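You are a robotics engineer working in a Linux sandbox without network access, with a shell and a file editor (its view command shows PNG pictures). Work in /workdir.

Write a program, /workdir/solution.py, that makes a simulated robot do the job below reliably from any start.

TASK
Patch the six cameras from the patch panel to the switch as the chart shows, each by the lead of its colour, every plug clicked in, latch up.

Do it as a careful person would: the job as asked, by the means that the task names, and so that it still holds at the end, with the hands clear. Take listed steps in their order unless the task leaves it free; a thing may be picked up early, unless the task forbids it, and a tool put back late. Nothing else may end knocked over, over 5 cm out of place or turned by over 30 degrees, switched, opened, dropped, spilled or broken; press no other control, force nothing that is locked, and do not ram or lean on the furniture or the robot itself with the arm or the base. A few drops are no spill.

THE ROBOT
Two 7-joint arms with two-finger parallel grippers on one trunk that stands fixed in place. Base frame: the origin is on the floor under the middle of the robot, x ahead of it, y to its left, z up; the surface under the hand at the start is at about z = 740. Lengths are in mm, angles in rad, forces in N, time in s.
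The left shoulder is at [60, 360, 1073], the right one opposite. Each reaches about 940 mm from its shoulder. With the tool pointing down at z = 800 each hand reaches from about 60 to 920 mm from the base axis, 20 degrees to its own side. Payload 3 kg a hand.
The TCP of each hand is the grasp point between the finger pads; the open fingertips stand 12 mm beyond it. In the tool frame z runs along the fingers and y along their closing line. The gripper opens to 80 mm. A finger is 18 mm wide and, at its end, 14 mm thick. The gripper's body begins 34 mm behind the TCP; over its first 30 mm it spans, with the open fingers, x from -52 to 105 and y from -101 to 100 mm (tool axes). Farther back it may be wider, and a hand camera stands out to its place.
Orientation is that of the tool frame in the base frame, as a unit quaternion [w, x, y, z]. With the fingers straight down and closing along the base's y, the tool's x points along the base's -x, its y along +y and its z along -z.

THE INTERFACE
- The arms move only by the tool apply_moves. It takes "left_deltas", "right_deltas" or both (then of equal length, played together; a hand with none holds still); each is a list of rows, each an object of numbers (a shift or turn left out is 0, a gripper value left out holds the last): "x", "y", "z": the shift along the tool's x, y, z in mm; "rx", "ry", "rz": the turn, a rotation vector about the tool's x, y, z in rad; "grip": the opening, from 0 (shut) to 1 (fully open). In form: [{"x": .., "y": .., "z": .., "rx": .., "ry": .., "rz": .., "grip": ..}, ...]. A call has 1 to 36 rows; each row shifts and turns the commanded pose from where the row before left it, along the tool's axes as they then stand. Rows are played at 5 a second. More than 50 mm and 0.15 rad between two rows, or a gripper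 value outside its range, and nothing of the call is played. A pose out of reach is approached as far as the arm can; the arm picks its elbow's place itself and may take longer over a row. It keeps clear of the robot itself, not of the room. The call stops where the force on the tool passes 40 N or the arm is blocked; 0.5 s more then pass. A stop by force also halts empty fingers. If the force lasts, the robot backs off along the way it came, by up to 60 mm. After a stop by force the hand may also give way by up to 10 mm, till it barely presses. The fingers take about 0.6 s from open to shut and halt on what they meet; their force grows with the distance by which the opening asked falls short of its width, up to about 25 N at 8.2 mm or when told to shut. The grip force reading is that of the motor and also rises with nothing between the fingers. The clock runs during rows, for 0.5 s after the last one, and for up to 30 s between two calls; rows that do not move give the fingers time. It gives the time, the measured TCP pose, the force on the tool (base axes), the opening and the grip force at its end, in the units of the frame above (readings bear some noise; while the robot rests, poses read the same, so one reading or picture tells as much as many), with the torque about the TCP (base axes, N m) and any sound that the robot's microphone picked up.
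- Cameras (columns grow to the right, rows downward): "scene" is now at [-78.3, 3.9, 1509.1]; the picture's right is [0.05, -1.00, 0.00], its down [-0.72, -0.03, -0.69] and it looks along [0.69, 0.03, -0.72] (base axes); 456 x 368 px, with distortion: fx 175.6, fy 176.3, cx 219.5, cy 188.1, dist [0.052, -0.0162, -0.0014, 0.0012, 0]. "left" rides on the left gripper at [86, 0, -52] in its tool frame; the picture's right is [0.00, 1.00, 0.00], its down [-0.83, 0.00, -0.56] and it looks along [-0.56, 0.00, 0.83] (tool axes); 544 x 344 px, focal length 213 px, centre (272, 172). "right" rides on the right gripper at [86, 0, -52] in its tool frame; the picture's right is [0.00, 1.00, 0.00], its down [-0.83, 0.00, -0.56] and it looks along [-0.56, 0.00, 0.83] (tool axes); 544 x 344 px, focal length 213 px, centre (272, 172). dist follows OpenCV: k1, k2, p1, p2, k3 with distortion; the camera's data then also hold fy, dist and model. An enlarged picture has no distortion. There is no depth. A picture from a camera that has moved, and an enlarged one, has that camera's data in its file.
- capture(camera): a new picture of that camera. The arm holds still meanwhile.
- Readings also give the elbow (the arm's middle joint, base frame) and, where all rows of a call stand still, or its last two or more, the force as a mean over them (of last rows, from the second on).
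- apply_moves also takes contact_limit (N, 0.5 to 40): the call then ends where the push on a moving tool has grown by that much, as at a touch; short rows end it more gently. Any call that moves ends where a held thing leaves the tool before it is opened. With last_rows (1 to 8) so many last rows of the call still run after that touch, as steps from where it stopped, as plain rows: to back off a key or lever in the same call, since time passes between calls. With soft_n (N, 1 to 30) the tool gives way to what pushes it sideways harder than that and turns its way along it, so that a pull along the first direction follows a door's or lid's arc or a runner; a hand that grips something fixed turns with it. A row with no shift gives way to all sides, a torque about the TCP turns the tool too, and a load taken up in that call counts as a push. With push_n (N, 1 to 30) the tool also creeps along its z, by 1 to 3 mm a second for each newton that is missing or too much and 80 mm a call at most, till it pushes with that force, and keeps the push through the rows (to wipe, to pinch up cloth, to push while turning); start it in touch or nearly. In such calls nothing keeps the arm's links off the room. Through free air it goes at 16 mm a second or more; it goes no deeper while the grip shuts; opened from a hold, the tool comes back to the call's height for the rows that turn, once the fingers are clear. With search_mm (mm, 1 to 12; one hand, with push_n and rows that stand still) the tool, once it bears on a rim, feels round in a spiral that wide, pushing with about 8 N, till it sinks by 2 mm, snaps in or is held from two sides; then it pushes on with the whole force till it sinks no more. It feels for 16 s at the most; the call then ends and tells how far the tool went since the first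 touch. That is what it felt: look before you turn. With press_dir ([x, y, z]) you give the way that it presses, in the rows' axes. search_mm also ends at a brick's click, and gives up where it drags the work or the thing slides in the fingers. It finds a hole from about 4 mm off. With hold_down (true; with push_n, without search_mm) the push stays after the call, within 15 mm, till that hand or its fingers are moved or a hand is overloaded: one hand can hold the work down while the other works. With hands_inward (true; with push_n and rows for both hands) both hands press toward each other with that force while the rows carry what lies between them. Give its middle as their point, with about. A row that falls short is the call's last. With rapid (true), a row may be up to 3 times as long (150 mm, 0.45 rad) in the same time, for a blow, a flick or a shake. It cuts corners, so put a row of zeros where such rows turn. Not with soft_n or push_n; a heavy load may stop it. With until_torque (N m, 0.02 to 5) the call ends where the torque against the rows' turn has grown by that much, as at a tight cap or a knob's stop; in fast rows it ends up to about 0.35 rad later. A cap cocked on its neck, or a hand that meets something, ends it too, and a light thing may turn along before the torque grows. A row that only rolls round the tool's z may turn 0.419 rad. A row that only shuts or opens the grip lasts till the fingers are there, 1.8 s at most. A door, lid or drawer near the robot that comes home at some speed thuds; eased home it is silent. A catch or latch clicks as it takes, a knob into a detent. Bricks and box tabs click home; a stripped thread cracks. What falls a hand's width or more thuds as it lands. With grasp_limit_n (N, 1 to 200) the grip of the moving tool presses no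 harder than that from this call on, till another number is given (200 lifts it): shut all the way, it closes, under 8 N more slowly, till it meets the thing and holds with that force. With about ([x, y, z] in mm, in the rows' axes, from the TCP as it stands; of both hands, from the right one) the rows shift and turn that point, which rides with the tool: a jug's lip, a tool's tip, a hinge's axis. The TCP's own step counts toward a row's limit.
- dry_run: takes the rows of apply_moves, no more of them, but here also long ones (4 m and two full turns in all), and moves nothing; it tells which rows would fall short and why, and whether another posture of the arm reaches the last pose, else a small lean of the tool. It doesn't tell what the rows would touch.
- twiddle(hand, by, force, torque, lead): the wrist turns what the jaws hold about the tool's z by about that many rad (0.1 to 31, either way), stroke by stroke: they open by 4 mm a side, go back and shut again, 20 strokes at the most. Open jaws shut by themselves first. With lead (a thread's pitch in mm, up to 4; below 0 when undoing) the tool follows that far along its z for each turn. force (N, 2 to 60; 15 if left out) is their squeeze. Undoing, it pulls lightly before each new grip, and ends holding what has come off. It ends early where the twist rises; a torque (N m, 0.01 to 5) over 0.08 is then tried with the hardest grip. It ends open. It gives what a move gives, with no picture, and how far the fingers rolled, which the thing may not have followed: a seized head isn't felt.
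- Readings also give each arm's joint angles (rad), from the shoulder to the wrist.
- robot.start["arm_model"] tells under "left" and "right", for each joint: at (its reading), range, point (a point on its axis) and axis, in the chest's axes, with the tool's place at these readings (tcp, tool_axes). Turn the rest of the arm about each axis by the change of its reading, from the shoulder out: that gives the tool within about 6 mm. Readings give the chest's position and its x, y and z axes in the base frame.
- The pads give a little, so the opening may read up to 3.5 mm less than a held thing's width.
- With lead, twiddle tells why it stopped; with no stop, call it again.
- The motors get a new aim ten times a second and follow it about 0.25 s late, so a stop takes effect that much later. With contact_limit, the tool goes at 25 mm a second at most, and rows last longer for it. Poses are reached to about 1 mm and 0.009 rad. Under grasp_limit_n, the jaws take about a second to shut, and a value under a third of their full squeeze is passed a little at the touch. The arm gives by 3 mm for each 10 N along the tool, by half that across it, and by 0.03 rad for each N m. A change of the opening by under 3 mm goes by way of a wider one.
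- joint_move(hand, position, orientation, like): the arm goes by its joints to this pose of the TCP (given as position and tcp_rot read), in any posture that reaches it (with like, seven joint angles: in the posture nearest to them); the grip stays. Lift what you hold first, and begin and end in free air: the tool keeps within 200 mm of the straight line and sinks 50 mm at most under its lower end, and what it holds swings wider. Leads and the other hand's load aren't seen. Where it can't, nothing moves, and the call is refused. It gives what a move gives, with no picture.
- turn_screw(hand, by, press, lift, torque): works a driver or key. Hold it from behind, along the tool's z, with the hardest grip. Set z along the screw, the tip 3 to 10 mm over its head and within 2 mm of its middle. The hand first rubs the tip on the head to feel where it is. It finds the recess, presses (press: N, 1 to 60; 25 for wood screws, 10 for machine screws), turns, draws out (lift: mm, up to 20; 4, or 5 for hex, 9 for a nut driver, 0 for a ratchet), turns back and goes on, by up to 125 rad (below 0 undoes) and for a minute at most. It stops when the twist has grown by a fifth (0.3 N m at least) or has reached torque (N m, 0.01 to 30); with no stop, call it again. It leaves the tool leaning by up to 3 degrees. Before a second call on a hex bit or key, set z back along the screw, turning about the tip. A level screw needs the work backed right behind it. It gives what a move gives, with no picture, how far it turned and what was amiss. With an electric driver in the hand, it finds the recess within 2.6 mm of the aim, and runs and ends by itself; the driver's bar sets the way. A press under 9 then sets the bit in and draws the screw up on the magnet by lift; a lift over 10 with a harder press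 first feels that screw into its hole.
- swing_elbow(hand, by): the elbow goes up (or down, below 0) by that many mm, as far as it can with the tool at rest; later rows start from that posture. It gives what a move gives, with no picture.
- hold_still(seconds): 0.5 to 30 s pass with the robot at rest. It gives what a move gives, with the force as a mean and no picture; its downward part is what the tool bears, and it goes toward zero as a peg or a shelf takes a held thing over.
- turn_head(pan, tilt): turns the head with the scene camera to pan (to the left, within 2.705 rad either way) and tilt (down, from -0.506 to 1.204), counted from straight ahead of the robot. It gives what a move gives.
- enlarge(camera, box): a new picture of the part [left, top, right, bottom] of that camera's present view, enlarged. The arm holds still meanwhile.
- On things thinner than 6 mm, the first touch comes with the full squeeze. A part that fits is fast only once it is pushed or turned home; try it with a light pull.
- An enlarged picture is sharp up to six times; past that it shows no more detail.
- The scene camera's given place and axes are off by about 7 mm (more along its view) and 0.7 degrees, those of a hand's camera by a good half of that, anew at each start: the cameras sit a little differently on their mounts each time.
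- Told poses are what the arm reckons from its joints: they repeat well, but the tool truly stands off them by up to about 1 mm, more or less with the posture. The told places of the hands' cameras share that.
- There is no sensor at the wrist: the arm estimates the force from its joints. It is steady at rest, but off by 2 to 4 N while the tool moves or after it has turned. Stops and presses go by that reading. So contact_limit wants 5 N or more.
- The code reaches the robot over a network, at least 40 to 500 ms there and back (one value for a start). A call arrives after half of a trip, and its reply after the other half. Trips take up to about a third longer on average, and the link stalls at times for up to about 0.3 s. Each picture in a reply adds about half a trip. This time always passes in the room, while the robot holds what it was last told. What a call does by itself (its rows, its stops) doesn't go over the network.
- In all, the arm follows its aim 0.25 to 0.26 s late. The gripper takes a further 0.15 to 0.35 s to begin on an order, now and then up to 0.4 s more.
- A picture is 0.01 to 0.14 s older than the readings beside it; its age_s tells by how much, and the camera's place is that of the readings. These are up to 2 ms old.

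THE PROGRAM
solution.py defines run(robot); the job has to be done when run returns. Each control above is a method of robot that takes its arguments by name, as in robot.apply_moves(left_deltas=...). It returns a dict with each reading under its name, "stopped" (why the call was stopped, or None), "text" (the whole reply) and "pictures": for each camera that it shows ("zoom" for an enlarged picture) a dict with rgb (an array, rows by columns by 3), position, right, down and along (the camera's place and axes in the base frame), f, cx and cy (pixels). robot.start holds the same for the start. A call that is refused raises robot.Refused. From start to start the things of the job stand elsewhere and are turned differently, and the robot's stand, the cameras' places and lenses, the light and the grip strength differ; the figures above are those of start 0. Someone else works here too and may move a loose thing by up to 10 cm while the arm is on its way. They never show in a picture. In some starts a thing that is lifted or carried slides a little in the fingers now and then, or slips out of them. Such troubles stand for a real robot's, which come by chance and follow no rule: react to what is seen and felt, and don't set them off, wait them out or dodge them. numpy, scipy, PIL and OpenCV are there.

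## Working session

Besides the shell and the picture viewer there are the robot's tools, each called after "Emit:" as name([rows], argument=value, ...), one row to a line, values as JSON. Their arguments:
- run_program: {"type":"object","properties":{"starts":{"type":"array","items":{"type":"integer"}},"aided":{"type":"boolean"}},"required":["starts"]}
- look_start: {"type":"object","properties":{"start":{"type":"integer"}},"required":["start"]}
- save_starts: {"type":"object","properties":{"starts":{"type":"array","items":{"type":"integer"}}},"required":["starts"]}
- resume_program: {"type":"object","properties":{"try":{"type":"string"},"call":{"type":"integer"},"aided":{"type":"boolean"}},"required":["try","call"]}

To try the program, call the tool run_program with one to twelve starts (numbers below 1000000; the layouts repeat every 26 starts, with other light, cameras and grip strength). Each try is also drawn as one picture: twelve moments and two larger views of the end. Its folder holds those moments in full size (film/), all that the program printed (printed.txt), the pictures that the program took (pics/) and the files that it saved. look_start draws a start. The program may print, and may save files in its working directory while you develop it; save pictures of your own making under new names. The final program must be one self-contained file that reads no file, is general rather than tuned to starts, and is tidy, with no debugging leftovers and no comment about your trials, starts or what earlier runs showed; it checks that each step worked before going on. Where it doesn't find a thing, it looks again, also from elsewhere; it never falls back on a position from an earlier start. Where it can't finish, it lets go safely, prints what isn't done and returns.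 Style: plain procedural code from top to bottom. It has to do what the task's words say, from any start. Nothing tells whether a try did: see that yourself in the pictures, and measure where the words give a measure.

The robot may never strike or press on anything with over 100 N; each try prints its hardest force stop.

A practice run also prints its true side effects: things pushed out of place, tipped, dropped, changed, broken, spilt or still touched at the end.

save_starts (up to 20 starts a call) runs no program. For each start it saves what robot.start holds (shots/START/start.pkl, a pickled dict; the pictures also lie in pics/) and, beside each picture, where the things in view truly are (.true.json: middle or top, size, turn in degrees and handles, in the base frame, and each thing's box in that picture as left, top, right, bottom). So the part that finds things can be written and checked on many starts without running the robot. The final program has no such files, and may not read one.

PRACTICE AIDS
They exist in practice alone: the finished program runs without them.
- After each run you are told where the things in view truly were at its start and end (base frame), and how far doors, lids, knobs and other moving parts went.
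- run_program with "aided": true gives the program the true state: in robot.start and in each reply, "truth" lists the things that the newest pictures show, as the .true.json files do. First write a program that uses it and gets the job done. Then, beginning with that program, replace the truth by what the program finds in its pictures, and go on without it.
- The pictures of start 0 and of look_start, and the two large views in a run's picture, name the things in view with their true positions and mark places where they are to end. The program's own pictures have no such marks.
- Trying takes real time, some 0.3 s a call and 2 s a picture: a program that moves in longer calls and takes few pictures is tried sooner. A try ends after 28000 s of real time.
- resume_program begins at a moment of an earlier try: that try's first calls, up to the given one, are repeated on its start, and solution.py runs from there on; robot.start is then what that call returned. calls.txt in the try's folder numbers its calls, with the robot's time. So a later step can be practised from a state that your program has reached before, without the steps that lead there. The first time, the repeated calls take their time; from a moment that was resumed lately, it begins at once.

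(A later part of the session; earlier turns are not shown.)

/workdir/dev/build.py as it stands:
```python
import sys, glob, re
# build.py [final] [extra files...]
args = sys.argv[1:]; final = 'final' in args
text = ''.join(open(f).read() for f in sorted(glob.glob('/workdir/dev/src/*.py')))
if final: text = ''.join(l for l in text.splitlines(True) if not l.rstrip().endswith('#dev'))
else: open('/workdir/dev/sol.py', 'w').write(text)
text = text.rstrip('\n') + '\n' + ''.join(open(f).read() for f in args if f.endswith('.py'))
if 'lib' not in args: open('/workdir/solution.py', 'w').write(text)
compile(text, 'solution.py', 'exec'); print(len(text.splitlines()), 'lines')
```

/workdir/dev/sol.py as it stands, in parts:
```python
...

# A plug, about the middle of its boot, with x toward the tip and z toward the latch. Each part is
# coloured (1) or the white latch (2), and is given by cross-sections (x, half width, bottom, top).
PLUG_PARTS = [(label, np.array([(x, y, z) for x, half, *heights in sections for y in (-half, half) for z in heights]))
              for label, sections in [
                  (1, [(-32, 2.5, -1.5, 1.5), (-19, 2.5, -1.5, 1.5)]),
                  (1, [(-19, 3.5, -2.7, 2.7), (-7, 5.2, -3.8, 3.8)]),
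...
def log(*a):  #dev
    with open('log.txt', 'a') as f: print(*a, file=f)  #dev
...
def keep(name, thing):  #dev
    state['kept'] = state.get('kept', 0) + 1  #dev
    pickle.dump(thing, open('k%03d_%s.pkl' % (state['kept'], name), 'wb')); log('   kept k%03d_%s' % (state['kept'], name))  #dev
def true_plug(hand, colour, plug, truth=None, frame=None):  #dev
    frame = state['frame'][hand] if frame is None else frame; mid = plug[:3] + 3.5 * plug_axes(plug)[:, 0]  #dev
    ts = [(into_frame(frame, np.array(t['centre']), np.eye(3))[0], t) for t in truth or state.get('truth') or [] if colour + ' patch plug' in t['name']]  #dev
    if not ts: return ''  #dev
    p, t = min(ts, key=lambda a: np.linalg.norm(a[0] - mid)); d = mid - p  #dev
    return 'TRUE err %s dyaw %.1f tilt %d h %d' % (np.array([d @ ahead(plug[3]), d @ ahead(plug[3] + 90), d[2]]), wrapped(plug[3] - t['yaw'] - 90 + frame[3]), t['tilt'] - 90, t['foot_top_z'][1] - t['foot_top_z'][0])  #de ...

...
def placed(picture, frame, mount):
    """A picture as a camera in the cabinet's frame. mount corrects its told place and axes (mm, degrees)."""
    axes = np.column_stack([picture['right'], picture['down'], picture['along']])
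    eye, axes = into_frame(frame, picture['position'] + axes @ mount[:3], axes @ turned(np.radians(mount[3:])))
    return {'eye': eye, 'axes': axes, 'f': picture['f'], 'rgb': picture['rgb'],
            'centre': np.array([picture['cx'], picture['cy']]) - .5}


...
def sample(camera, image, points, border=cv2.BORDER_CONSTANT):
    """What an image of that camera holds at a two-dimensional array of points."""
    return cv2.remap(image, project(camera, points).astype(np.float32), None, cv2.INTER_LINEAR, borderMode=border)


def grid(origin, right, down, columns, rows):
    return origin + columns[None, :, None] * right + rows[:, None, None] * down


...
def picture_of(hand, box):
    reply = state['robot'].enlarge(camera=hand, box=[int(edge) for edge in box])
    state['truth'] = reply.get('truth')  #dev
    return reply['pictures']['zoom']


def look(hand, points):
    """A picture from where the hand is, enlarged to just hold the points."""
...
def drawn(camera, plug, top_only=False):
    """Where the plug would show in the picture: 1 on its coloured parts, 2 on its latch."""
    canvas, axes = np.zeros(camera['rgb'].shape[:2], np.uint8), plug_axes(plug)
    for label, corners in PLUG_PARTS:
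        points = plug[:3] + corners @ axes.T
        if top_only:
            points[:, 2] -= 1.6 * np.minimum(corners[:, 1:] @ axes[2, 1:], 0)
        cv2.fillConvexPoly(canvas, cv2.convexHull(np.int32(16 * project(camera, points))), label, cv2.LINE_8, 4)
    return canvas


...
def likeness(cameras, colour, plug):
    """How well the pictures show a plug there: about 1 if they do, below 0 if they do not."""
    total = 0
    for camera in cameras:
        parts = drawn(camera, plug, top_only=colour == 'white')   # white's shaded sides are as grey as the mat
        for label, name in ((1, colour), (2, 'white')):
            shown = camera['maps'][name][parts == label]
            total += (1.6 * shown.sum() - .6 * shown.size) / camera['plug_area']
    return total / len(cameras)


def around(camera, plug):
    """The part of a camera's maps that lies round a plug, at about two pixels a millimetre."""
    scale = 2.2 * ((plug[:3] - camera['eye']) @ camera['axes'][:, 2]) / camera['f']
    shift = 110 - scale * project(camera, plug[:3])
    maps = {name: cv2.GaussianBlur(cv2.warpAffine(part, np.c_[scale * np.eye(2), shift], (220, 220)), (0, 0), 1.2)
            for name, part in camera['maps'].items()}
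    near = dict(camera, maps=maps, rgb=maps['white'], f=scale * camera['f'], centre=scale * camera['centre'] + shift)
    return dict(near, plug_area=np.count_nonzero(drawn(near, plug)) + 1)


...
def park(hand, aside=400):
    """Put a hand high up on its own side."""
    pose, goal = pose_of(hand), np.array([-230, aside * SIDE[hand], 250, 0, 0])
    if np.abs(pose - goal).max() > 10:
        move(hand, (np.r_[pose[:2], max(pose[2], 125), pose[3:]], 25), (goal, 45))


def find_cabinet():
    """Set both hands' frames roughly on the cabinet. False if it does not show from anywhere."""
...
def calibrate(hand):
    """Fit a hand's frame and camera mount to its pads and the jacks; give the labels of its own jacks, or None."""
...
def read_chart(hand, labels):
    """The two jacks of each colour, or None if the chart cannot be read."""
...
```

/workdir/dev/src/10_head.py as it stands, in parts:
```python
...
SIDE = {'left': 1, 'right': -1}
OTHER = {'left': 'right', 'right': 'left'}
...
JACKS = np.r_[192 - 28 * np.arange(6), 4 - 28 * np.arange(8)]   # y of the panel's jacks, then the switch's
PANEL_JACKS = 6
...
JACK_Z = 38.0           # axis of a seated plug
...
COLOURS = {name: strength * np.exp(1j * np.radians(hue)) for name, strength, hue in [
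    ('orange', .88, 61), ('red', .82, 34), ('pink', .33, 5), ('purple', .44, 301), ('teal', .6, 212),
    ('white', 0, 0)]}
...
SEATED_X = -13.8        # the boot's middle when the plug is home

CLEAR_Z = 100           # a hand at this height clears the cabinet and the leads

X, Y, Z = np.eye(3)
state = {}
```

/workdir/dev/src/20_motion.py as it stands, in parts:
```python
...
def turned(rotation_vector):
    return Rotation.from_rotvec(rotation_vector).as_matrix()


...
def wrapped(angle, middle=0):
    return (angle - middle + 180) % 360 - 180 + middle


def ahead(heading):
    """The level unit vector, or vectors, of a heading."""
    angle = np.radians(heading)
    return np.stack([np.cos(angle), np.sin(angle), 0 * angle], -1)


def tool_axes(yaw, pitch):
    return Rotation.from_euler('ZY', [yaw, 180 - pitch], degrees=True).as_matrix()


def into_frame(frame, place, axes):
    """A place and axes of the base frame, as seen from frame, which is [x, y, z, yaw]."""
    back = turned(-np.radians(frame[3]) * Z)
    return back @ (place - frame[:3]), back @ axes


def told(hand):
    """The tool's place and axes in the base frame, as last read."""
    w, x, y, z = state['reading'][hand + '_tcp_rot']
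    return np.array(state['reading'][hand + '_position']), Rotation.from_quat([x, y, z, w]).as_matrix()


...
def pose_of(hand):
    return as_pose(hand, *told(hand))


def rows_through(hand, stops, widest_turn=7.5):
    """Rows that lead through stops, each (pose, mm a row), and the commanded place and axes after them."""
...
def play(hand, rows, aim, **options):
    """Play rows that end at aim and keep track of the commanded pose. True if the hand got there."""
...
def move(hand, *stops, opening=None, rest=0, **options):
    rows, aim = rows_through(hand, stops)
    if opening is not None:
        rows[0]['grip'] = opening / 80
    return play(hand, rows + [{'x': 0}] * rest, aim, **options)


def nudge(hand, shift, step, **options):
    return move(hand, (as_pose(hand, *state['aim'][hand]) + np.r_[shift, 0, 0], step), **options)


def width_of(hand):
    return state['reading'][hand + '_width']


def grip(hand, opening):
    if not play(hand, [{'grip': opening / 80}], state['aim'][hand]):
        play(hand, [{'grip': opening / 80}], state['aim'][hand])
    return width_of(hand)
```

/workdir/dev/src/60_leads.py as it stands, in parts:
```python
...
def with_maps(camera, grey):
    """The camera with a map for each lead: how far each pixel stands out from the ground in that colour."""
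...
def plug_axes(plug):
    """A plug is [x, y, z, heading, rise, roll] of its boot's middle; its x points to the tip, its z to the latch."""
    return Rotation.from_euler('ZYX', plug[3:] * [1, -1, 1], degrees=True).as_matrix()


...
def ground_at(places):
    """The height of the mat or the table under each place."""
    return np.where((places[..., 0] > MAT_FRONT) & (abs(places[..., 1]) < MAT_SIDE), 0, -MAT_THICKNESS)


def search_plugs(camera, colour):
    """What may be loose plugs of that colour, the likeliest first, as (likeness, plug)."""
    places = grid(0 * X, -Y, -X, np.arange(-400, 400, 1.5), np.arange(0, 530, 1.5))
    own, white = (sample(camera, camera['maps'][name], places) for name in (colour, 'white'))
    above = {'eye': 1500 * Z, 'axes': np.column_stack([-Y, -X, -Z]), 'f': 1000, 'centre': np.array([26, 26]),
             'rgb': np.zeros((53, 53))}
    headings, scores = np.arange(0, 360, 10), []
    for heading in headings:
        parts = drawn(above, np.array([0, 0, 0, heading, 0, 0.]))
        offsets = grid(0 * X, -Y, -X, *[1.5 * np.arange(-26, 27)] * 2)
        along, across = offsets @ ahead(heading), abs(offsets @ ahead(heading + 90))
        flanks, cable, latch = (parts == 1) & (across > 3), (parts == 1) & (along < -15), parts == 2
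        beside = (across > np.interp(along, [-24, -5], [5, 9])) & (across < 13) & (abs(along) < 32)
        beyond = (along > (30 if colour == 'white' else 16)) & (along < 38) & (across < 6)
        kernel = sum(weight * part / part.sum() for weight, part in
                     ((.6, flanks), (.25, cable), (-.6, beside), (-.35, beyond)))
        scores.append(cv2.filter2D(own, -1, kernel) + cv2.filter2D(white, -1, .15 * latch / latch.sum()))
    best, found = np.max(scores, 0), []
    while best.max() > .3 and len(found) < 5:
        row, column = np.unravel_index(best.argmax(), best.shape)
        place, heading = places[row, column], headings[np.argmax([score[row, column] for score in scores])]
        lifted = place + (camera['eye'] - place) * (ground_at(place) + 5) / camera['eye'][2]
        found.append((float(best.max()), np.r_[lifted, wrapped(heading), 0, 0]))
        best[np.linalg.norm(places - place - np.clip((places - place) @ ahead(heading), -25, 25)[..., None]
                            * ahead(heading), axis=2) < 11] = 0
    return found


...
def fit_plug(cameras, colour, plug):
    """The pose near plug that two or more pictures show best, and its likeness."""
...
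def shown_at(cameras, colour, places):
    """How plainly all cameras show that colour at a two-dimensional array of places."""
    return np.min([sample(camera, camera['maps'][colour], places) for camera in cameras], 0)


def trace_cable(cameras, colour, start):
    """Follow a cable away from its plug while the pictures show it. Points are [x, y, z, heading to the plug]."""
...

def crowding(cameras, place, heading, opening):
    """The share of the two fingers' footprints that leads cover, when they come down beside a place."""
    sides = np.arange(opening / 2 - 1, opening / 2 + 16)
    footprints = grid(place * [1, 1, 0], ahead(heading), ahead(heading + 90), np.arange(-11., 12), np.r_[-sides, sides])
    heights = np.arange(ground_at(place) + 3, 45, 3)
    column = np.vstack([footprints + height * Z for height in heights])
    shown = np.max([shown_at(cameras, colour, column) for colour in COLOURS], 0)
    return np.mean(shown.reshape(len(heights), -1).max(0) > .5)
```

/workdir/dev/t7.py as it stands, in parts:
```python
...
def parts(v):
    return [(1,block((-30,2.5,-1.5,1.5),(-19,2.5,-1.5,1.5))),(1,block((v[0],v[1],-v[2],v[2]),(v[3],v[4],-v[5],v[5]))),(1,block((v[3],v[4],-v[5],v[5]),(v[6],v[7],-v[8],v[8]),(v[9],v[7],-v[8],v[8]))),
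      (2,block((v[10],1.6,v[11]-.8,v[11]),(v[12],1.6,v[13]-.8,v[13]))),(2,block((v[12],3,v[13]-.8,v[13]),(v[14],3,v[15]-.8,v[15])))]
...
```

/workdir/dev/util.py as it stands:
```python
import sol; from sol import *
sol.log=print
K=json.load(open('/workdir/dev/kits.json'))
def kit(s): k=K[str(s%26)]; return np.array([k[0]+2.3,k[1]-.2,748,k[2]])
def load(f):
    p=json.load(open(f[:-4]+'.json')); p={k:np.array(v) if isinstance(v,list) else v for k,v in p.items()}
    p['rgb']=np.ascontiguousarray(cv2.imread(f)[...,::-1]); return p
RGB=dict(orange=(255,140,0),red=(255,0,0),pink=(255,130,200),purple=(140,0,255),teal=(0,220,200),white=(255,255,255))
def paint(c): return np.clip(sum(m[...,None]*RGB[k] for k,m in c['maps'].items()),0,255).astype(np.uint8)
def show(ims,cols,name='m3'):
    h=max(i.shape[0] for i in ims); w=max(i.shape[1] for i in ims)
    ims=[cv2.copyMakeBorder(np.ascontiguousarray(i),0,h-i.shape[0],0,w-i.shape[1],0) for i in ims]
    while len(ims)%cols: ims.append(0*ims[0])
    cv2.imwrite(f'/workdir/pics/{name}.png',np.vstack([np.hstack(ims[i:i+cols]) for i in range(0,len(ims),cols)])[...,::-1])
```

View /workdir/pics/m.png

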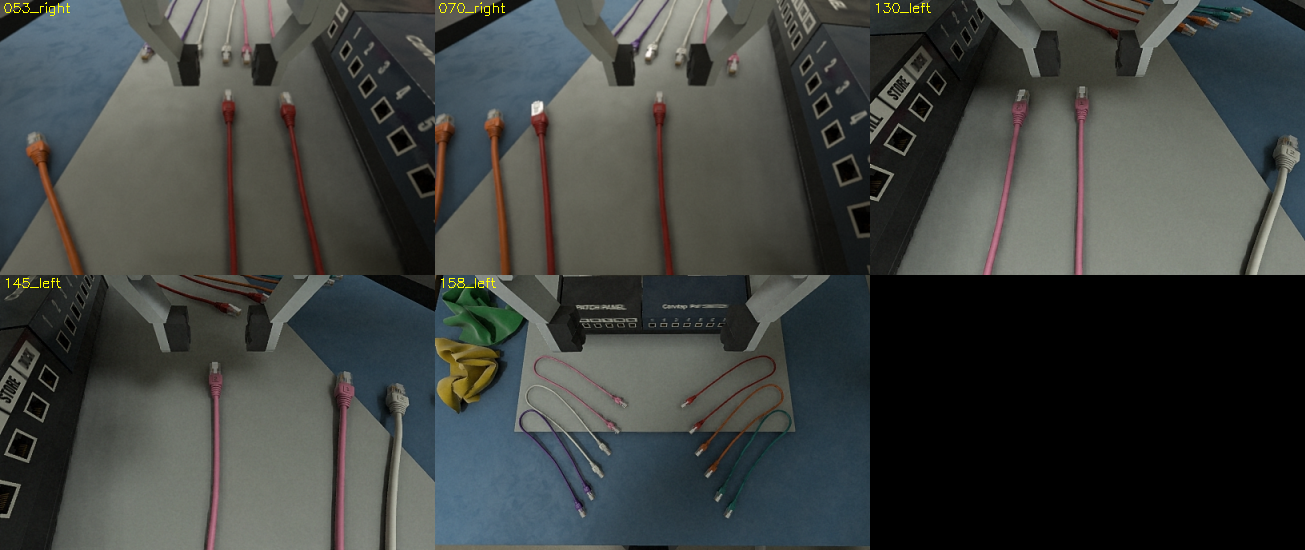

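```bash
cd /workdir/dev; python3 - <<'E'
p='src/10_head.py'; s=open(p).read()
s=s.replace('''CLEAR_Z = 100           # a hand at this height clears the cabinet and the leads
''','''CABLE = 5               # thickness of a lead
LEG = 239               # from a folded lead's bend to its boots

CLEAR_Z = 100           # a hand at this height clears the cabinet and the leads
BOOT_OPENING, CABLE_OPENING = 22, 14
# Where the plugs of the left side are spread to, as (x, y, heading); the right side is its mirror image.
FAN = [(-443, 177, -149), (-387, 156, -143), (-343, 137, -137), (-291, 125, -133), (-226, 100, -123), (-172, 90, -119)]
''')
open(p,'w').write(s)
p='src/20_motion.py'; s=open(p).read()
s+='''

def in_reach(hand, *poses):
    rows, _ = rows_through(hand, [(pose, 150) for pose in poses], widest_turn=40)
    return 'fall short' not in state['robot'].dry_run(**{hand + '_deltas': rows})['text']


def raised(pose, height=CLEAR_Z):
    return np.r_[pose[:2], height, pose[3:]]


def clears_cabinet(pose):
    """Whether the gripper's body stays off the cabinet at that pose."""
    underside = grid(-34 * Z, X, Y, np.linspace(-52, 105, 9), np.linspace(-101, 101, 9))
    x, y, z = (pose[:3] + underside @ tool_axes(*pose[3:]).T).T
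    return not np.any((x > -8) & (abs(y) < 235) & (z < 75))
'''
open(p,'w').write(s)
p='src/60_leads.py'; s=open(p).read()
s=s.replace("best, found = np.max(scores, 0), []","best, found = np.max(scores, 0) * (abs(places[..., 0] + 255) < 243), []")
s=s.replace("@ ahead(heading), -25, 25)","@ ahead(heading), -40, 25)")
s=s[:s.index('def crowding')]+'''def crowding(cameras, spot, opening):
    """The share of the fingers' footprints that is taken, when they come down round a spot [x, y, z, heading]."""
    sides = np.arange(opening / 2 - 1, opening / 2 + 15)
    footprints = grid(spot[:3], ahead(spot[3]), ahead(spot[3] + 90), np.arange(-10., 11), np.r_[-sides, sides])
    column = np.vstack([footprints + height * Z for height in range(-2, 40, 3)])
    shown = np.max([shown_at(cameras, colour, column) for colour in COLOURS], 0)
    return np.mean((shown.reshape(-1, *footprints.shape[:2]).max(0) > .6) | (ground_at(footprints) > spot[2] - 1))


def free_place(camera, wish):
    """The pose nearest to wish where a plug would lie in the open, in the middle of the table."""
    places = grid(0 * X, X, Y, np.arange(-420, -149, 4.), np.arange(-170, 171, 4.))
    taken, cost = np.max(list(camera['maps'].values()), 0), np.linalg.norm(places[..., :2] - wish[:2], axis=2)
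    for along, aside in itertools.product(range(-40, 31, 4), range(-30, 31, 4)):
        near = places + along * ahead(wish[3]) + aside * ahead(wish[3] + 90)
        cost += 10 * (sample(camera, taken, near) > .6) + 5 * (ground_at(near) != ground_at(places))
    place = places.reshape(-1, 3)[cost.argmin()]
    return np.r_[place[:2], ground_at(place) + 5, wish[3], 0, 0]
'''
open(p,'w').write(s)
E
cat > src/70_looking.py <<'E'


# ---------------------------------------------------------------- looking for plugs

def travel(hand, pose, **options):
    """Go to a pose in the air, over the cabinet and the leads, with the other hand out of the way."""
    park(OTHER[hand])
    start = pose_of(hand)
    rise = [(raised(start), 25)] if start[2] < CLEAR_Z - 5 else []
    return move(hand, *rise, (pose, 45), **options)


def survey(hand, x=-250, y=0):
    """A wide picture of the leads on and near a hand's side of the table."""
    travel(hand, [x, y * SIDE[hand], 300, -90 * SIDE[hand], -22], rest=2)
    camera = placed(picture_of(hand, [100, 0, 444, 217]), state['frame'][hand], state['mount'][hand])
    keep('survey', (camera, state['grey'][hand], state['frame'][hand], state['truth']))  #dev
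    state['overview'] = with_maps(camera, state['grey'][hand])
    return state['overview']


def loose_plugs(colour, count, mistakes):
    """Where count plugs of a lead seem to lie, apart from the places that were mistaken for one."""
    own, found = state['owner'][colour], []
    for viewpoint, hand in itertools.product([(-250, 0), (-170, 150)], (own, OTHER[own])):
        sightings = sorted(found + search_plugs(survey(hand, *viewpoint), colour), key=lambda seen: -seen[0])
        log('  seen', colour, *['%.2f %s' % (a, p[[0, 1, 3]].astype(int)) for a, p in sightings[:5]])  #dev
        found = []
        for score, plug in sightings:
            if all(np.linalg.norm(plug[:2] - other[:2]) > 12 for other in mistakes + [kept for _, kept in found]):
                found.append((score, plug))
        if sum(score > .45 for score, _ in found) >= count:
            break
    return [plug for _, plug in found[:count]]


def stereo(hand, place, yaw, pitch=0):
    """Two close pictures of a place, taken side by side."""
    cameras = []
    for aside in (-35, 35):
        travel(hand, np.r_[(place + aside * ahead(yaw + 90))[:2], 125, yaw, pitch], rest=2)
        corners = grid(place, ahead(yaw), ahead(yaw + 90), np.array([-70, 70]), np.array([-60, 60]))
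        cameras.append(with_maps(look(hand, corners), state['grey'][hand]))
    return cameras


def inspect(hand, colour, guess, yaw):
    """Look closely at what seemed a plug. Gives its pose, or None, and the two cameras."""
    cameras = stereo(hand, guess[:3] - 15 * ahead(guess[3]), yaw)
    keep('inspect_' + colour, ([{k: v for k, v in c.items() if k != 'maps'} for c in cameras], state['grey'][hand], state['frame'][hand], state['truth'], guess))  #dev
    seen = [plug for _, plug in search_plugs(cameras[1], colour) if np.linalg.norm(plug[:2] - guess[:2]) < 25]
    plug, fit = max((fit_plug(cameras, colour, start) for start in [guess] + seen[:1]), key=lambda found: found[1])
    plug[3] = wrapped(plug[3], guess[3])
    log('  inspected', colour, plug, 'fit %.2f' % fit, 'guess', guess[[0, 1, 3]], true_plug(hand, colour, plug))  #dev
    return (plug if fit > .25 else None), cameras
E
cat > src/75_laying.py <<'E'


# ---------------------------------------------------------------- laying leads out

def easy_yaw(hand, heading):
    """Of the two yaws that set the fingers across a heading, the one that suits the wrist."""
    return wrapped(2 * heading, -120 * SIDE[hand]) / 2


def come_down(hand, pose, opening):
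    """Lower the fingers from above to a pose just over the ground, the last bit slowly."""
    over = pose + [0, 0, 45, 0, 0]
    return (travel(hand, raised(pose), opening=opening)
            and move(hand, (over, 25), (pose + [0, 0, 8, 0, 0], 13), (pose + [0, 0, 2, 0, 0], 3.1), (pose, 1.1)))


def let_go(hand, opening):
    grip(hand, opening)
    pose = pose_of(hand)
    move(hand, (pose + [0, 0, 15, 0, 0], 8), (raised(pose, CLEAR_Z + 15), 25))


def cable_spot(cameras, colour, plug, turn):
    """The best spot [x, y, z, heading] for the fingers on the cable behind a plug, and their pose there."""
    cable = trace_cable(cameras, colour, np.r_[plug[:3] - 26 * plug_axes(plug)[:, 0], plug[3]])
    choices = []
    for index, spot in enumerate(cable[min(1, len(cable) - 1):]):
        ground = ground_at(grid(spot[:3], X, Y, np.array([-22, 22]), np.array([-22, 22]))).max()
        pose = np.r_[spot[:2], max(ground + 12.8, spot[2] + 8), spot[3] + turn, 0]
        cost = crowding(cameras, spot, CABLE_OPENING) + .015 * index + (not clears_cabinet(pose))
        choices.append((cost, spot, pose))
    log('  cable', len(cable), np.array([100 * c[0] for c in choices]).astype(int), min(choices, key=lambda choice: choice[0])[1])  #dev
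    return min(choices, key=lambda choice: choice[0])[1:]


def swing(pose, plug, goal):
    """Poses that take a hand along with a plug to goal, round the bend of its lead."""
    poses = []
    bend, new_bend = (end[:3] * [1, 1, 0] - LEG * ahead(end[3]) for end in (plug, goal))
    for share in (1 / 3, 2 / 3, 1):
        turn = share * wrapped(goal[3] - plug[3])
        place = bend + share * (new_bend - bend) + turned(np.radians(turn) * Z) @ (pose[:3] - bend)
        poses.append(np.r_[place, pose[3] + turn, pose[4]])
    return poses


def rake(hand, spot, plug, goal):
    """With shut fingers, draw a cable out from where the hand has no room to grasp it."""
    place = spot[:3] - 12 * ahead(spot[3]) + 17 * X
    pose = np.array([min(place[0], -25), place[1], 15.6, 0, 28])
    if come_down(hand, pose, 0):
        way = swing(pose - [9, 0, 0, 0, 0], plug, goal)
        move(hand, *[(np.r_[stop[:3], 0, 28], 8) for stop in way], contact_limit=15)
    move(hand, (pose_of(hand) + [3, 0, 20, 0, 0], 10), (raised(pose_of(hand)), 25))


def lay_out(hand, cameras, colour, plug, goal):
    """Take a plug by its cable and lay it down at goal."""
    spot, pose = cable_spot(cameras, colour, plug, easy_yaw(hand, plug[3]) - plug[3])
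    if not clears_cabinet(pose):
        rake(hand, spot, plug, goal)
        return
    if come_down(hand, pose, CABLE_OPENING) and 1.5 < grip(hand, 0) < 7:
        way = swing(pose, plug, goal)
        height = pose[2] + (50 if state['seated'] else 12)
        ground = ground_at(grid(way[-1][:3], X, Y, np.array([-22, 22]), np.zeros(1))).max()
        move(hand, (raised(pose, height), 12), *[(raised(stop, height), 25) for stop in way],
             (raised(way[-1], ground + 20), 12), (raised(way[-1], ground + 14.5), 3))
    let_go(hand, CABLE_OPENING)


def roll_upright(hand, cameras, colour, plug):
    """Roll the cable under a fingertip till its plug lies with the latch up."""
    spot, pose = cable_spot(cameras, colour, plug, easy_yaw(hand, plug[3]) - plug[3])
    stroke = CABLE * np.radians(plug[5]) * ahead(spot[3] + 90)
    pose[:3] = spot[:3] + 7 * ahead(spot[3] + 90) - stroke / 4 + 16 * Z
    if come_down(hand, pose, 0):
        play(hand, [{'x': 0}] * 5, state['aim'][hand], push_n=5)
        nudge(hand, stroke, 1, push_n=5)
    let_go(hand, 0)


def spread(hand):
    """Fan out the plugs on a hand's side toward the robot, and note how far out each lead lies."""
    camera, side = survey(hand), SIDE[hand]
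    seen = [(colour, plug) for colour in COLOURS for score, plug in search_plugs(camera, colour)[:2]
            if score > .42 and plug[1] * side > 0]
    for (colour, guess), (x, y, heading) in zip(sorted(seen, key=lambda found: found[1][0]), FAN):
        log('SPREAD', colour, 't', state['reading']['t'])  #dev
        state['owner'][colour], state['lies_at'][colour] = hand, x
        plug, cameras = inspect(hand, colour, guess, easy_yaw(hand, guess[3]))
        if plug is not None:
            lay_out(hand, cameras, colour, plug, np.array([x, y * side, 0, heading * side]))
E
cat > src/80_plugging.py <<'E'


# ---------------------------------------------------------------- plugging in

def boot_pose(plug, turn, lean):
    """The pose that holds a plug's boot. turn is the yaw against the plug; the fingers lean toward its tip."""
    lean = np.clip(lean + plug[4], -16, 16)
    reach_down = 12 * np.cos(np.radians(lean)) + 9 * abs(np.sin(np.radians(lean)))
    above = max(ground_at(plug) + .8 - plug[2], -4.8) + reach_down
    place = plug[:3] + above * (Z - np.tan(np.radians(lean)) * ahead(plug[3]))
    return np.r_[place, plug[3] + turn, -lean if turn else lean]


def carried(pose, plug, goal):
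    """The hand's pose once the plug, which it holds at pose, lies level at goal."""
    offset = (pose[:3] - plug[:3]) @ plug_axes(np.r_[plug[:5], 0]) * [1, 0, 1]
    turn = 180 * round((pose[3] - plug[3]) / 180)
    return np.r_[goal[:3] + plug_axes(goal) @ offset, goal[3] + turn, pose[4] + (plug[4] if turn else -plug[4])]


def seat_of(jack):
    return np.array([SEATED_X, JACKS[jack], JACK_Z, 0, 0, 0])


def choose_hold(plug, jack):
    """A hand, turn and lean with which both the plug and the jack are in reach, or None."""
    nearer = 'left' if jack < PANEL_JACKS else 'right'
    for hand in (nearer, OTHER[nearer]):
        park(OTHER[hand])
        for turn, lean in itertools.product((0, -180 * SIDE[hand]), (8, 15)):
            pose = boot_pose(plug, turn, lean)
            home = carried(pose, plug, seat_of(jack))
            overturned = raised(pose) + [0, 0, 0, 6 * np.sign(plug[3]), 0]
            if (abs(pose[3] + 45 * SIDE[hand]) < 172 and clears_cabinet(pose)
                    and in_reach(hand, overturned, pose, raised(pose), raised(home), home + [12, 0, 0, 0, 0])):
                return hand, turn, lean
    return None


def holds_boot(hand):
    return 11 < width_of(hand) < 14


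def held_view(hand):
    """The fine detail of what lies between the fingertips."""
    place, axes = into_frame(state['frame'][hand], *told(hand))
    points = place + grid(8 * Z, Y, np.array([.57, 0, .82]), np.arange(-4, 4, .15), np.arange(-12, 12, .15)) @ axes.T
    camera = look(hand, points)
    grey = np.log(sample(camera, camera['rgb'], points).mean(2, dtype=np.float32) + 10)
    keep('held', (camera, grey, place, axes, state['truth'], state['frame'][hand]))  #dev
    return cv2.GaussianBlur(grey, (0, 0), 1.5) - cv2.GaussianBlur(grey, (0, 0), 8)


def has_slid(hand, first_view):
    match = cv2.matchTemplate(held_view(hand), first_view[10:-10, 3:-3], cv2.TM_CCOEFF_NORMED)
    log('  held match %.2f' % match.max(), cv2.minMaxLoc(match)[3])  #dev
    return match.max() < .3


def feel_into(hand, home):
    """Feel the held plug into its jack till it clicks and withstands a light pull."""
    for width, lift in ((3, 0), (5, 0), (5, 3), (5, -3)):
        move(hand, (home + [-17, 0, lift, 0, 0], 4), rest=1, contact_limit=15)
        way_in = state['aim'][hand][1].T @ ahead(state['frame'][hand][3])
        play(hand, [{'x': 0}], state['aim'][hand], push_n=7, search_mm=width, press_dir=way_in.tolist())
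        clicked, deepest = 'snap' in state['reading']['text'], pose_of(hand)
        nudge(hand, -5 * X, .6, contact_limit=7)
        fast = pose_of(hand)[0] > deepest[0] - 2.5
        log('  FELT', hand, 'yaw', round(home[3]), 'click', clicked, 'off', deepest - home, 'pulled %.1f' % (deepest[0] - pose_of(hand)[0]), 'w', width_of(hand))  #dev
        if not holds_boot(hand):
            return False
        if fast and (clicked or deepest[0] > home[0] - 2.5):
            move(hand, (deepest, 1))
            return True
        move(hand, (np.r_[home[0] - 20, pose_of(hand)[1:3], home[3:]], 3), contact_limit=20)
    return False


def plug_in(hand, plug, pose, jack):
    """Take a plug at pose and click it into the jack. If that fails, the plug is laid down in the open."""
    arrived = come_down(hand, pose, BOOT_OPENING)
    if not (arrived and grip(hand, 0) and holds_boot(hand)):
        let_go(hand, BOOT_OPENING)
        return False
    pose, first_view = np.r_[pose_of(hand)[:3], pose[3:]], held_view(hand)
    home = carried(pose, plug, seat_of(jack))
    before = home - [26, 0, 0, 0, 0]
    move(hand, (pose + [0, 0, 15, 0, 0], 8), (raised(pose), 20), (raised(before), 25), rest=2)
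    if holds_boot(hand) and not has_slid(hand, first_view):
        move(hand, (before + [0, 0, 16, 0, 0], 14), (before, 5))
        if holds_boot(hand) and feel_into(hand, home):
            let_go(hand, 16)
            return True
    log('  FAILED to plug in; width', width_of(hand))  #dev
    if width_of(hand) > 1.5:
        down = carried(pose, plug, free_place(state['overview'], seat_of(jack))) + [0, 0, 3, 0, 0]
        travel(hand, raised(down))
        move(hand, (down, 5), contact_limit=8)
    let_go(hand, 16)
    return False


def patch(colour, jacks):
    """Work on a lead till it sits in both of its jacks, or the tries run out."""
    mistakes = []
    for _ in range(10):
        empty = [jack for jack in jacks if jack not in state['seated']]
        if empty: log('PATCH', colour, empty, 't', state['reading']['t']); keep('state', {k: v for k, v in state.items() if k not in ('robot', 'overview')})  #dev
        guesses = loose_plugs(colour, len(empty), mistakes) if empty else []
        if not guesses:
            return
        guess = max(guesses, key=lambda plug: plug[0])
        # The plug turns toward the cabinet away from the side on which the rest of its lead lies.
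        if len(empty) == 2:
            side = SIDE[state['owner'][colour]]
            jack = empty[side < 0]
        else:
            jack = empty[0]
            side = -1 if jack < PANEL_JACKS else 1
        guess[3] = wrapped(guess[3], -80 * side)
        hold = choose_hold(guess, jack)
        log('  hold', hold, 'jack', jack)  #dev
        hand = hold[0] if hold else 'left' if guess[1] > 0 else 'right'
        plug, cameras = inspect(hand, colour, guess, guess[3] + hold[1] if hold else easy_yaw(hand, guess[3]))
        if plug is None:
            mistakes.append(guess)
            continue
        mistakes = []
        plug[4] *= abs(plug[4]) > 7
        log('  crowding %.2f' % crowding(cameras, plug, BOOT_OPENING))  #dev
        if not hold or abs(plug[4]) > 18 or crowding(cameras, plug, BOOT_OPENING) > .08:
            lay_out(hand, cameras, colour, plug, free_place(state['overview'], plug))
        elif abs(plug[5]) > 35:
            roll_upright(hand, cameras, colour, plug)
        elif plug_in(hand, plug, boot_pose(plug, *hold[1:]), jack):
            state['seated'].add(jack)
E
cat > src/90_job.py <<'E'


# ---------------------------------------------------------------- the job

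def get_ready():
    """Find the cabinet, calibrate both hands and read the chart. Gives the chart, or None."""
    for _ in range(2):
        if find_cabinet():
            labels = [calibrate(hand) for hand in SIDE]
            chart = None if None in labels else read_chart('right', labels[0] + labels[1])
            if chart:
                return chart
    return None


def run(robot):
    state.update(robot=robot, reading=robot.start, grey={}, mount={}, seated=set(),
                 frame={hand: np.array([760., 0, 748, 0]) for hand in SIDE},
                 owner=dict.fromkeys(COLOURS, 'left'), lies_at=dict.fromkeys(COLOURS, 0))
    state['aim'] = {hand: told(hand) for hand in SIDE}
    chart = get_ready()
    log(chart)  #dev
    if not chart:
        print('Nothing is patched: the cabinet or its chart could not be made out.')
        return
    for hand in ('right', 'left'):
        spread(hand)
    for colour in sorted(chart, key=state['lies_at'].get, reverse=True):
        patch(colour, chart[colour])
    for hand, ys in (('left', (164, 80)), ('right', (-38, -150))):  #dev
        for y in ys: keep('final', ([{k: v for k, v in c.items() if k != 'maps'} for c in stereo(hand, np.array([-40, y, 38.]), 0, 8)], state['grey'][hand], state['frame'][hand], state['truth']))  #dev
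    survey('right'); survey('left')  #dev
    for hand in SIDE:
        park(hand)
    log('END', sorted(state['seated']), state['reading']['t'])  #dev
E
python3 build.py
cat > t13.py <<'E'
from util import *
import glob,sys
for f in sorted(glob.glob(f'/workdir/runs/013_start5/k*inspect_*.pkl'),key=lambda f:f.split('/')[-1]):
    col=f.split('_')[-1][:-4]
    cams,grey,fr,truth,guess=pickle.load(open(f,'rb')); t=time.time()
    cams=[with_maps(c,grey) for c in cams]
    plug,fit=fit_plug(cams,col,guess)
    rev=plug+[0,0,0,180,0,0]; back=np.r_[ahead(plug[3]),0,0,0]
    print(col,'%.2f'%fit,['%.2f'%fit_plug(cams,col,g)[1] for g in (rev,rev-35*back,plug-55*back,rev-55*back)],crowding(cams,plug,22), cable_spot(cams,col,plug,0), clears_cabinet(cable_spot(cams,col,plug,0)[1]),'%.1f'%(time.time()-t))
c,grey,fr,truth=pickle.load(open('/workdir/runs/013_start5/k008_survey.pkl','rb')); c=with_maps(c,grey); t=time.time()
print(free_place(c,seat_of(3)),time.time()-t)
p=boot_pose(plug,180,8); print(p,carried(p,plug,seat_of(7)), swing(p,plug,np.array([-443,177,0,-149])))
E
python3 t13.py
```

```text
908 lines
  cable 10 [ 9  7  4  4  6  7  9 10 12] [-195.1 -103.3    3.1   90.7]
  cable 10 [ 9  7  4  4  6  7  9 10 12] [-195.1 -103.3    3.1   90.7]
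teal 0.70 ['0.35', '0.27', '0.12', '0.21'] 0.10416666666666667 (array([-195.1, -103.3,    3.1,   90.7]), array([-195.1, -103.3,   12.8,   90.7,    0. ])) True 1.6
  cable 13 [ 0  1  3  4  6  7  9 10 12 13 15 16] [-239.4  -86.8    6.1   90. ]
  cable 13 [ 0  1  3  4  6  7  9 10 12 13 15 16] [-239.4  -86.8    6.1   90. ]
teal 0.65 ['0.22', '0.34', '0.05', '0.34'] 0.0 (array([-239.4,  -86.8,    6.1,   90. ]), array([-239.4,  -86.8,   14.1,   90. ,    0. ])) True 1.5
  cable 10 [100 101 103 104 106 107 109 110 112] [-55.1 -85.4   4.3  90.5]
  cable 10 [100 101 103 104 106 107 109 110 112] [-55.1 -85.4   4.3  90.5]
red 0.65 ['0.32', '0.24', '0.11', '0.18'] 0.0 (array([-55.1, -85.4,   4.3,  90.5]), array([-55.1, -85.4,  12.8,  90.5,   0. ])) False 1.4
  cable 13 [100 101 103 104 106 107 109 110 112 113 114 116] [-99.1 -87.1   4.1  90.5]
  cable 13 [100 101 103 104 106 107 109 110 112 113 114 116] [-99.1 -87.1   4.1  90.5]
red 0.64 ['0.22', '0.33', '0.05', '0.34'] 0.12202380952380952 (array([-99.1, -87.1,   4.1,  90.5]), array([-99.1, -87.1,  12.8,  90.5,   0. ])) False 1.4
  cable 11 [ 0  1  3  4  6  7  9 10 12 13] [-126.5   87.8    6.1  -87. ]
  cable 11 [ 0  1  3  4  6  7  9 10 12 13] [-126.5   87.8    6.1  -87. ]
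white 0.57 ['0.57', '0.42', '0.22', '0.22'] 0.10863095238095238 (array([-126.5,   87.8,    6.1,  -87. ]), array([-126.5,   87.8,   14.1,  -87. ,    0. ])) True 1.5
  cable 14 [ 0  1  3  4  6  7  9 10 12 13 15 16 18] [-167.4   88.2    4.   -90. ]
  cable 14 [ 0  1  3  4  6  7  9 10 12 13 15 16 18] [-167.4   88.2    4.   -90. ]
white 0.35 ['0.30', '0.41', '-0.06', '-0.03'] 0.12797619047619047 (array([-167.4,   88.2,    4. ,  -90. ]), array([-167.4,   88.2,   12.8,  -90. ,    0. ])) True 1.6
  cable 11 [ 0  1  3  4  6  7  9 10 12 13] [-196.    88.5    4.9  -90. ]
  cable 11 [ 0  1  3  4  6  7  9 10 12 13] [-196.    88.5    4.9  -90. ]
purple 0.68 ['0.40', '0.28', '0.12', '0.21'] 0.10863095238095238 (array([-196. ,   88.5,    4.9,  -90. ]), array([-196. ,   88.5,   12.9,  -90. ,    0. ])) True 1.4
  cable 14 [ 0  1  3  4  6  7  9 10 12 13 15 16 18] [-236.9   88.7    5.5  -90. ]
  cable 14 [ 0  1  3  4  6  7  9 10 12 13 15 16 18] [-236.9   88.7    5.5  -90. ]
purple 0.44 ['0.20', '0.32', '0.03', '0.26'] 0.0 (array([-236.9,   88.7,    5.5,  -90. ]), array([-236.9,   88.7,   13.5,  -90. ,    0. ])) True 1.4
[-152.   18.    5.    0.    0.    0.] 0.08016777038574219
[-236.9   57.1   13.1   90.    -2. ] [-15.  -24.   46.8 180.   -8. ] [array([-317.7,   72.5,   13.1,   70.3,   -2. ]), array([-389. ,  114.1,   13.1,   50.7,   -2. ]), array([-442.7,  177.2,   13.1,   31. ,   -2. ])]
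```

```bash
cd /workdir/dev; python3 - <<'E'
def sub(p,*pairs):
    s=open(p).read()
    for a,b in pairs:
        assert a in s,(p,a)
        s=s.replace(a,b)
    open(p,'w').write(s)
import inspect
open('ed.py','w').write('''def sub(p,*pairs):
    p='/workdir/dev/src/'+p
    import glob; p,=glob.glob(p+'*')
    s=open(p).read()
    for a,b in pairs:
        assert a in s,(p,a)
        s=s.replace(a,b)
    open(p,'w').write(s)
''')
from ed import sub
sub('10',("""Each part is
# coloured (1) or the white latch (2), and is given by cross-sections (x, half width, bottom, top).""","""Each part is coloured (1),
# the white latch (2) or the gap before the tip (3), and is given by cross-sections (x, half width, bottom, top)."""),
("""                  (1, [(-32,""","""                  (3, [(29, 5, -2, 2), (43, 6, -2, 2)]),
                  (1, [(-32,"""))
sub('60',("""/ camera['plug_area']
    return""","""/ camera['plug_area']
        total -= 1.6 * camera['maps'][colour][parts == 3].sum() / camera['plug_area']
    return"""),("np.count_nonzero(drawn(near, plug))","np.count_nonzero(drawn(near, plug) % 3)"),
("in the picture: 1 on its coloured parts, 2 on its latch.","in the picture, by the labels of its parts."),
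("cost += 10 * (sample","cost += 40 * (sample"))
sub('75',("spot[2] + 8)","spot[2] + 5)"))
E
python3 build.py; python3 t13.py | grep -v '  cable' | cut -c1-70
```

```text
910 lines
teal 0.70 ['0.38', '0.27', '0.10', '0.21'] 0.10416666666666667 (array(
teal 0.65 ['0.21', '0.32', '0.02', '0.31'] 0.0 (array([-239.4,  -86.8,
red 0.65 ['0.29', '0.22', '0.05', '0.06'] 0.0 (array([-55.1, -85.4,   
red 0.64 ['0.21', '0.31', '0.00', '0.32'] 0.12202380952380952 (array([
white 0.55 ['0.38', '0.28', '-0.19', '-0.09'] 0.10863095238095238 (arr
white 0.35 ['0.23', '0.31', '-0.06', '-0.04'] 0.12797619047619047 (arr
purple 0.68 ['0.36', '0.26', '0.07', '0.07'] 0.10863095238095238 (arra
purple 0.44 ['0.20', '0.31', '0.02', '0.27'] 0.0 (array([-236.9,   88.
[-152.   18.    5.    0.    0.    0.] 0.07879114151000977
[-236.9   57.1   13.1   90.    -2. ] [-15.  -24.   46.8 180.   -8. ] [
```

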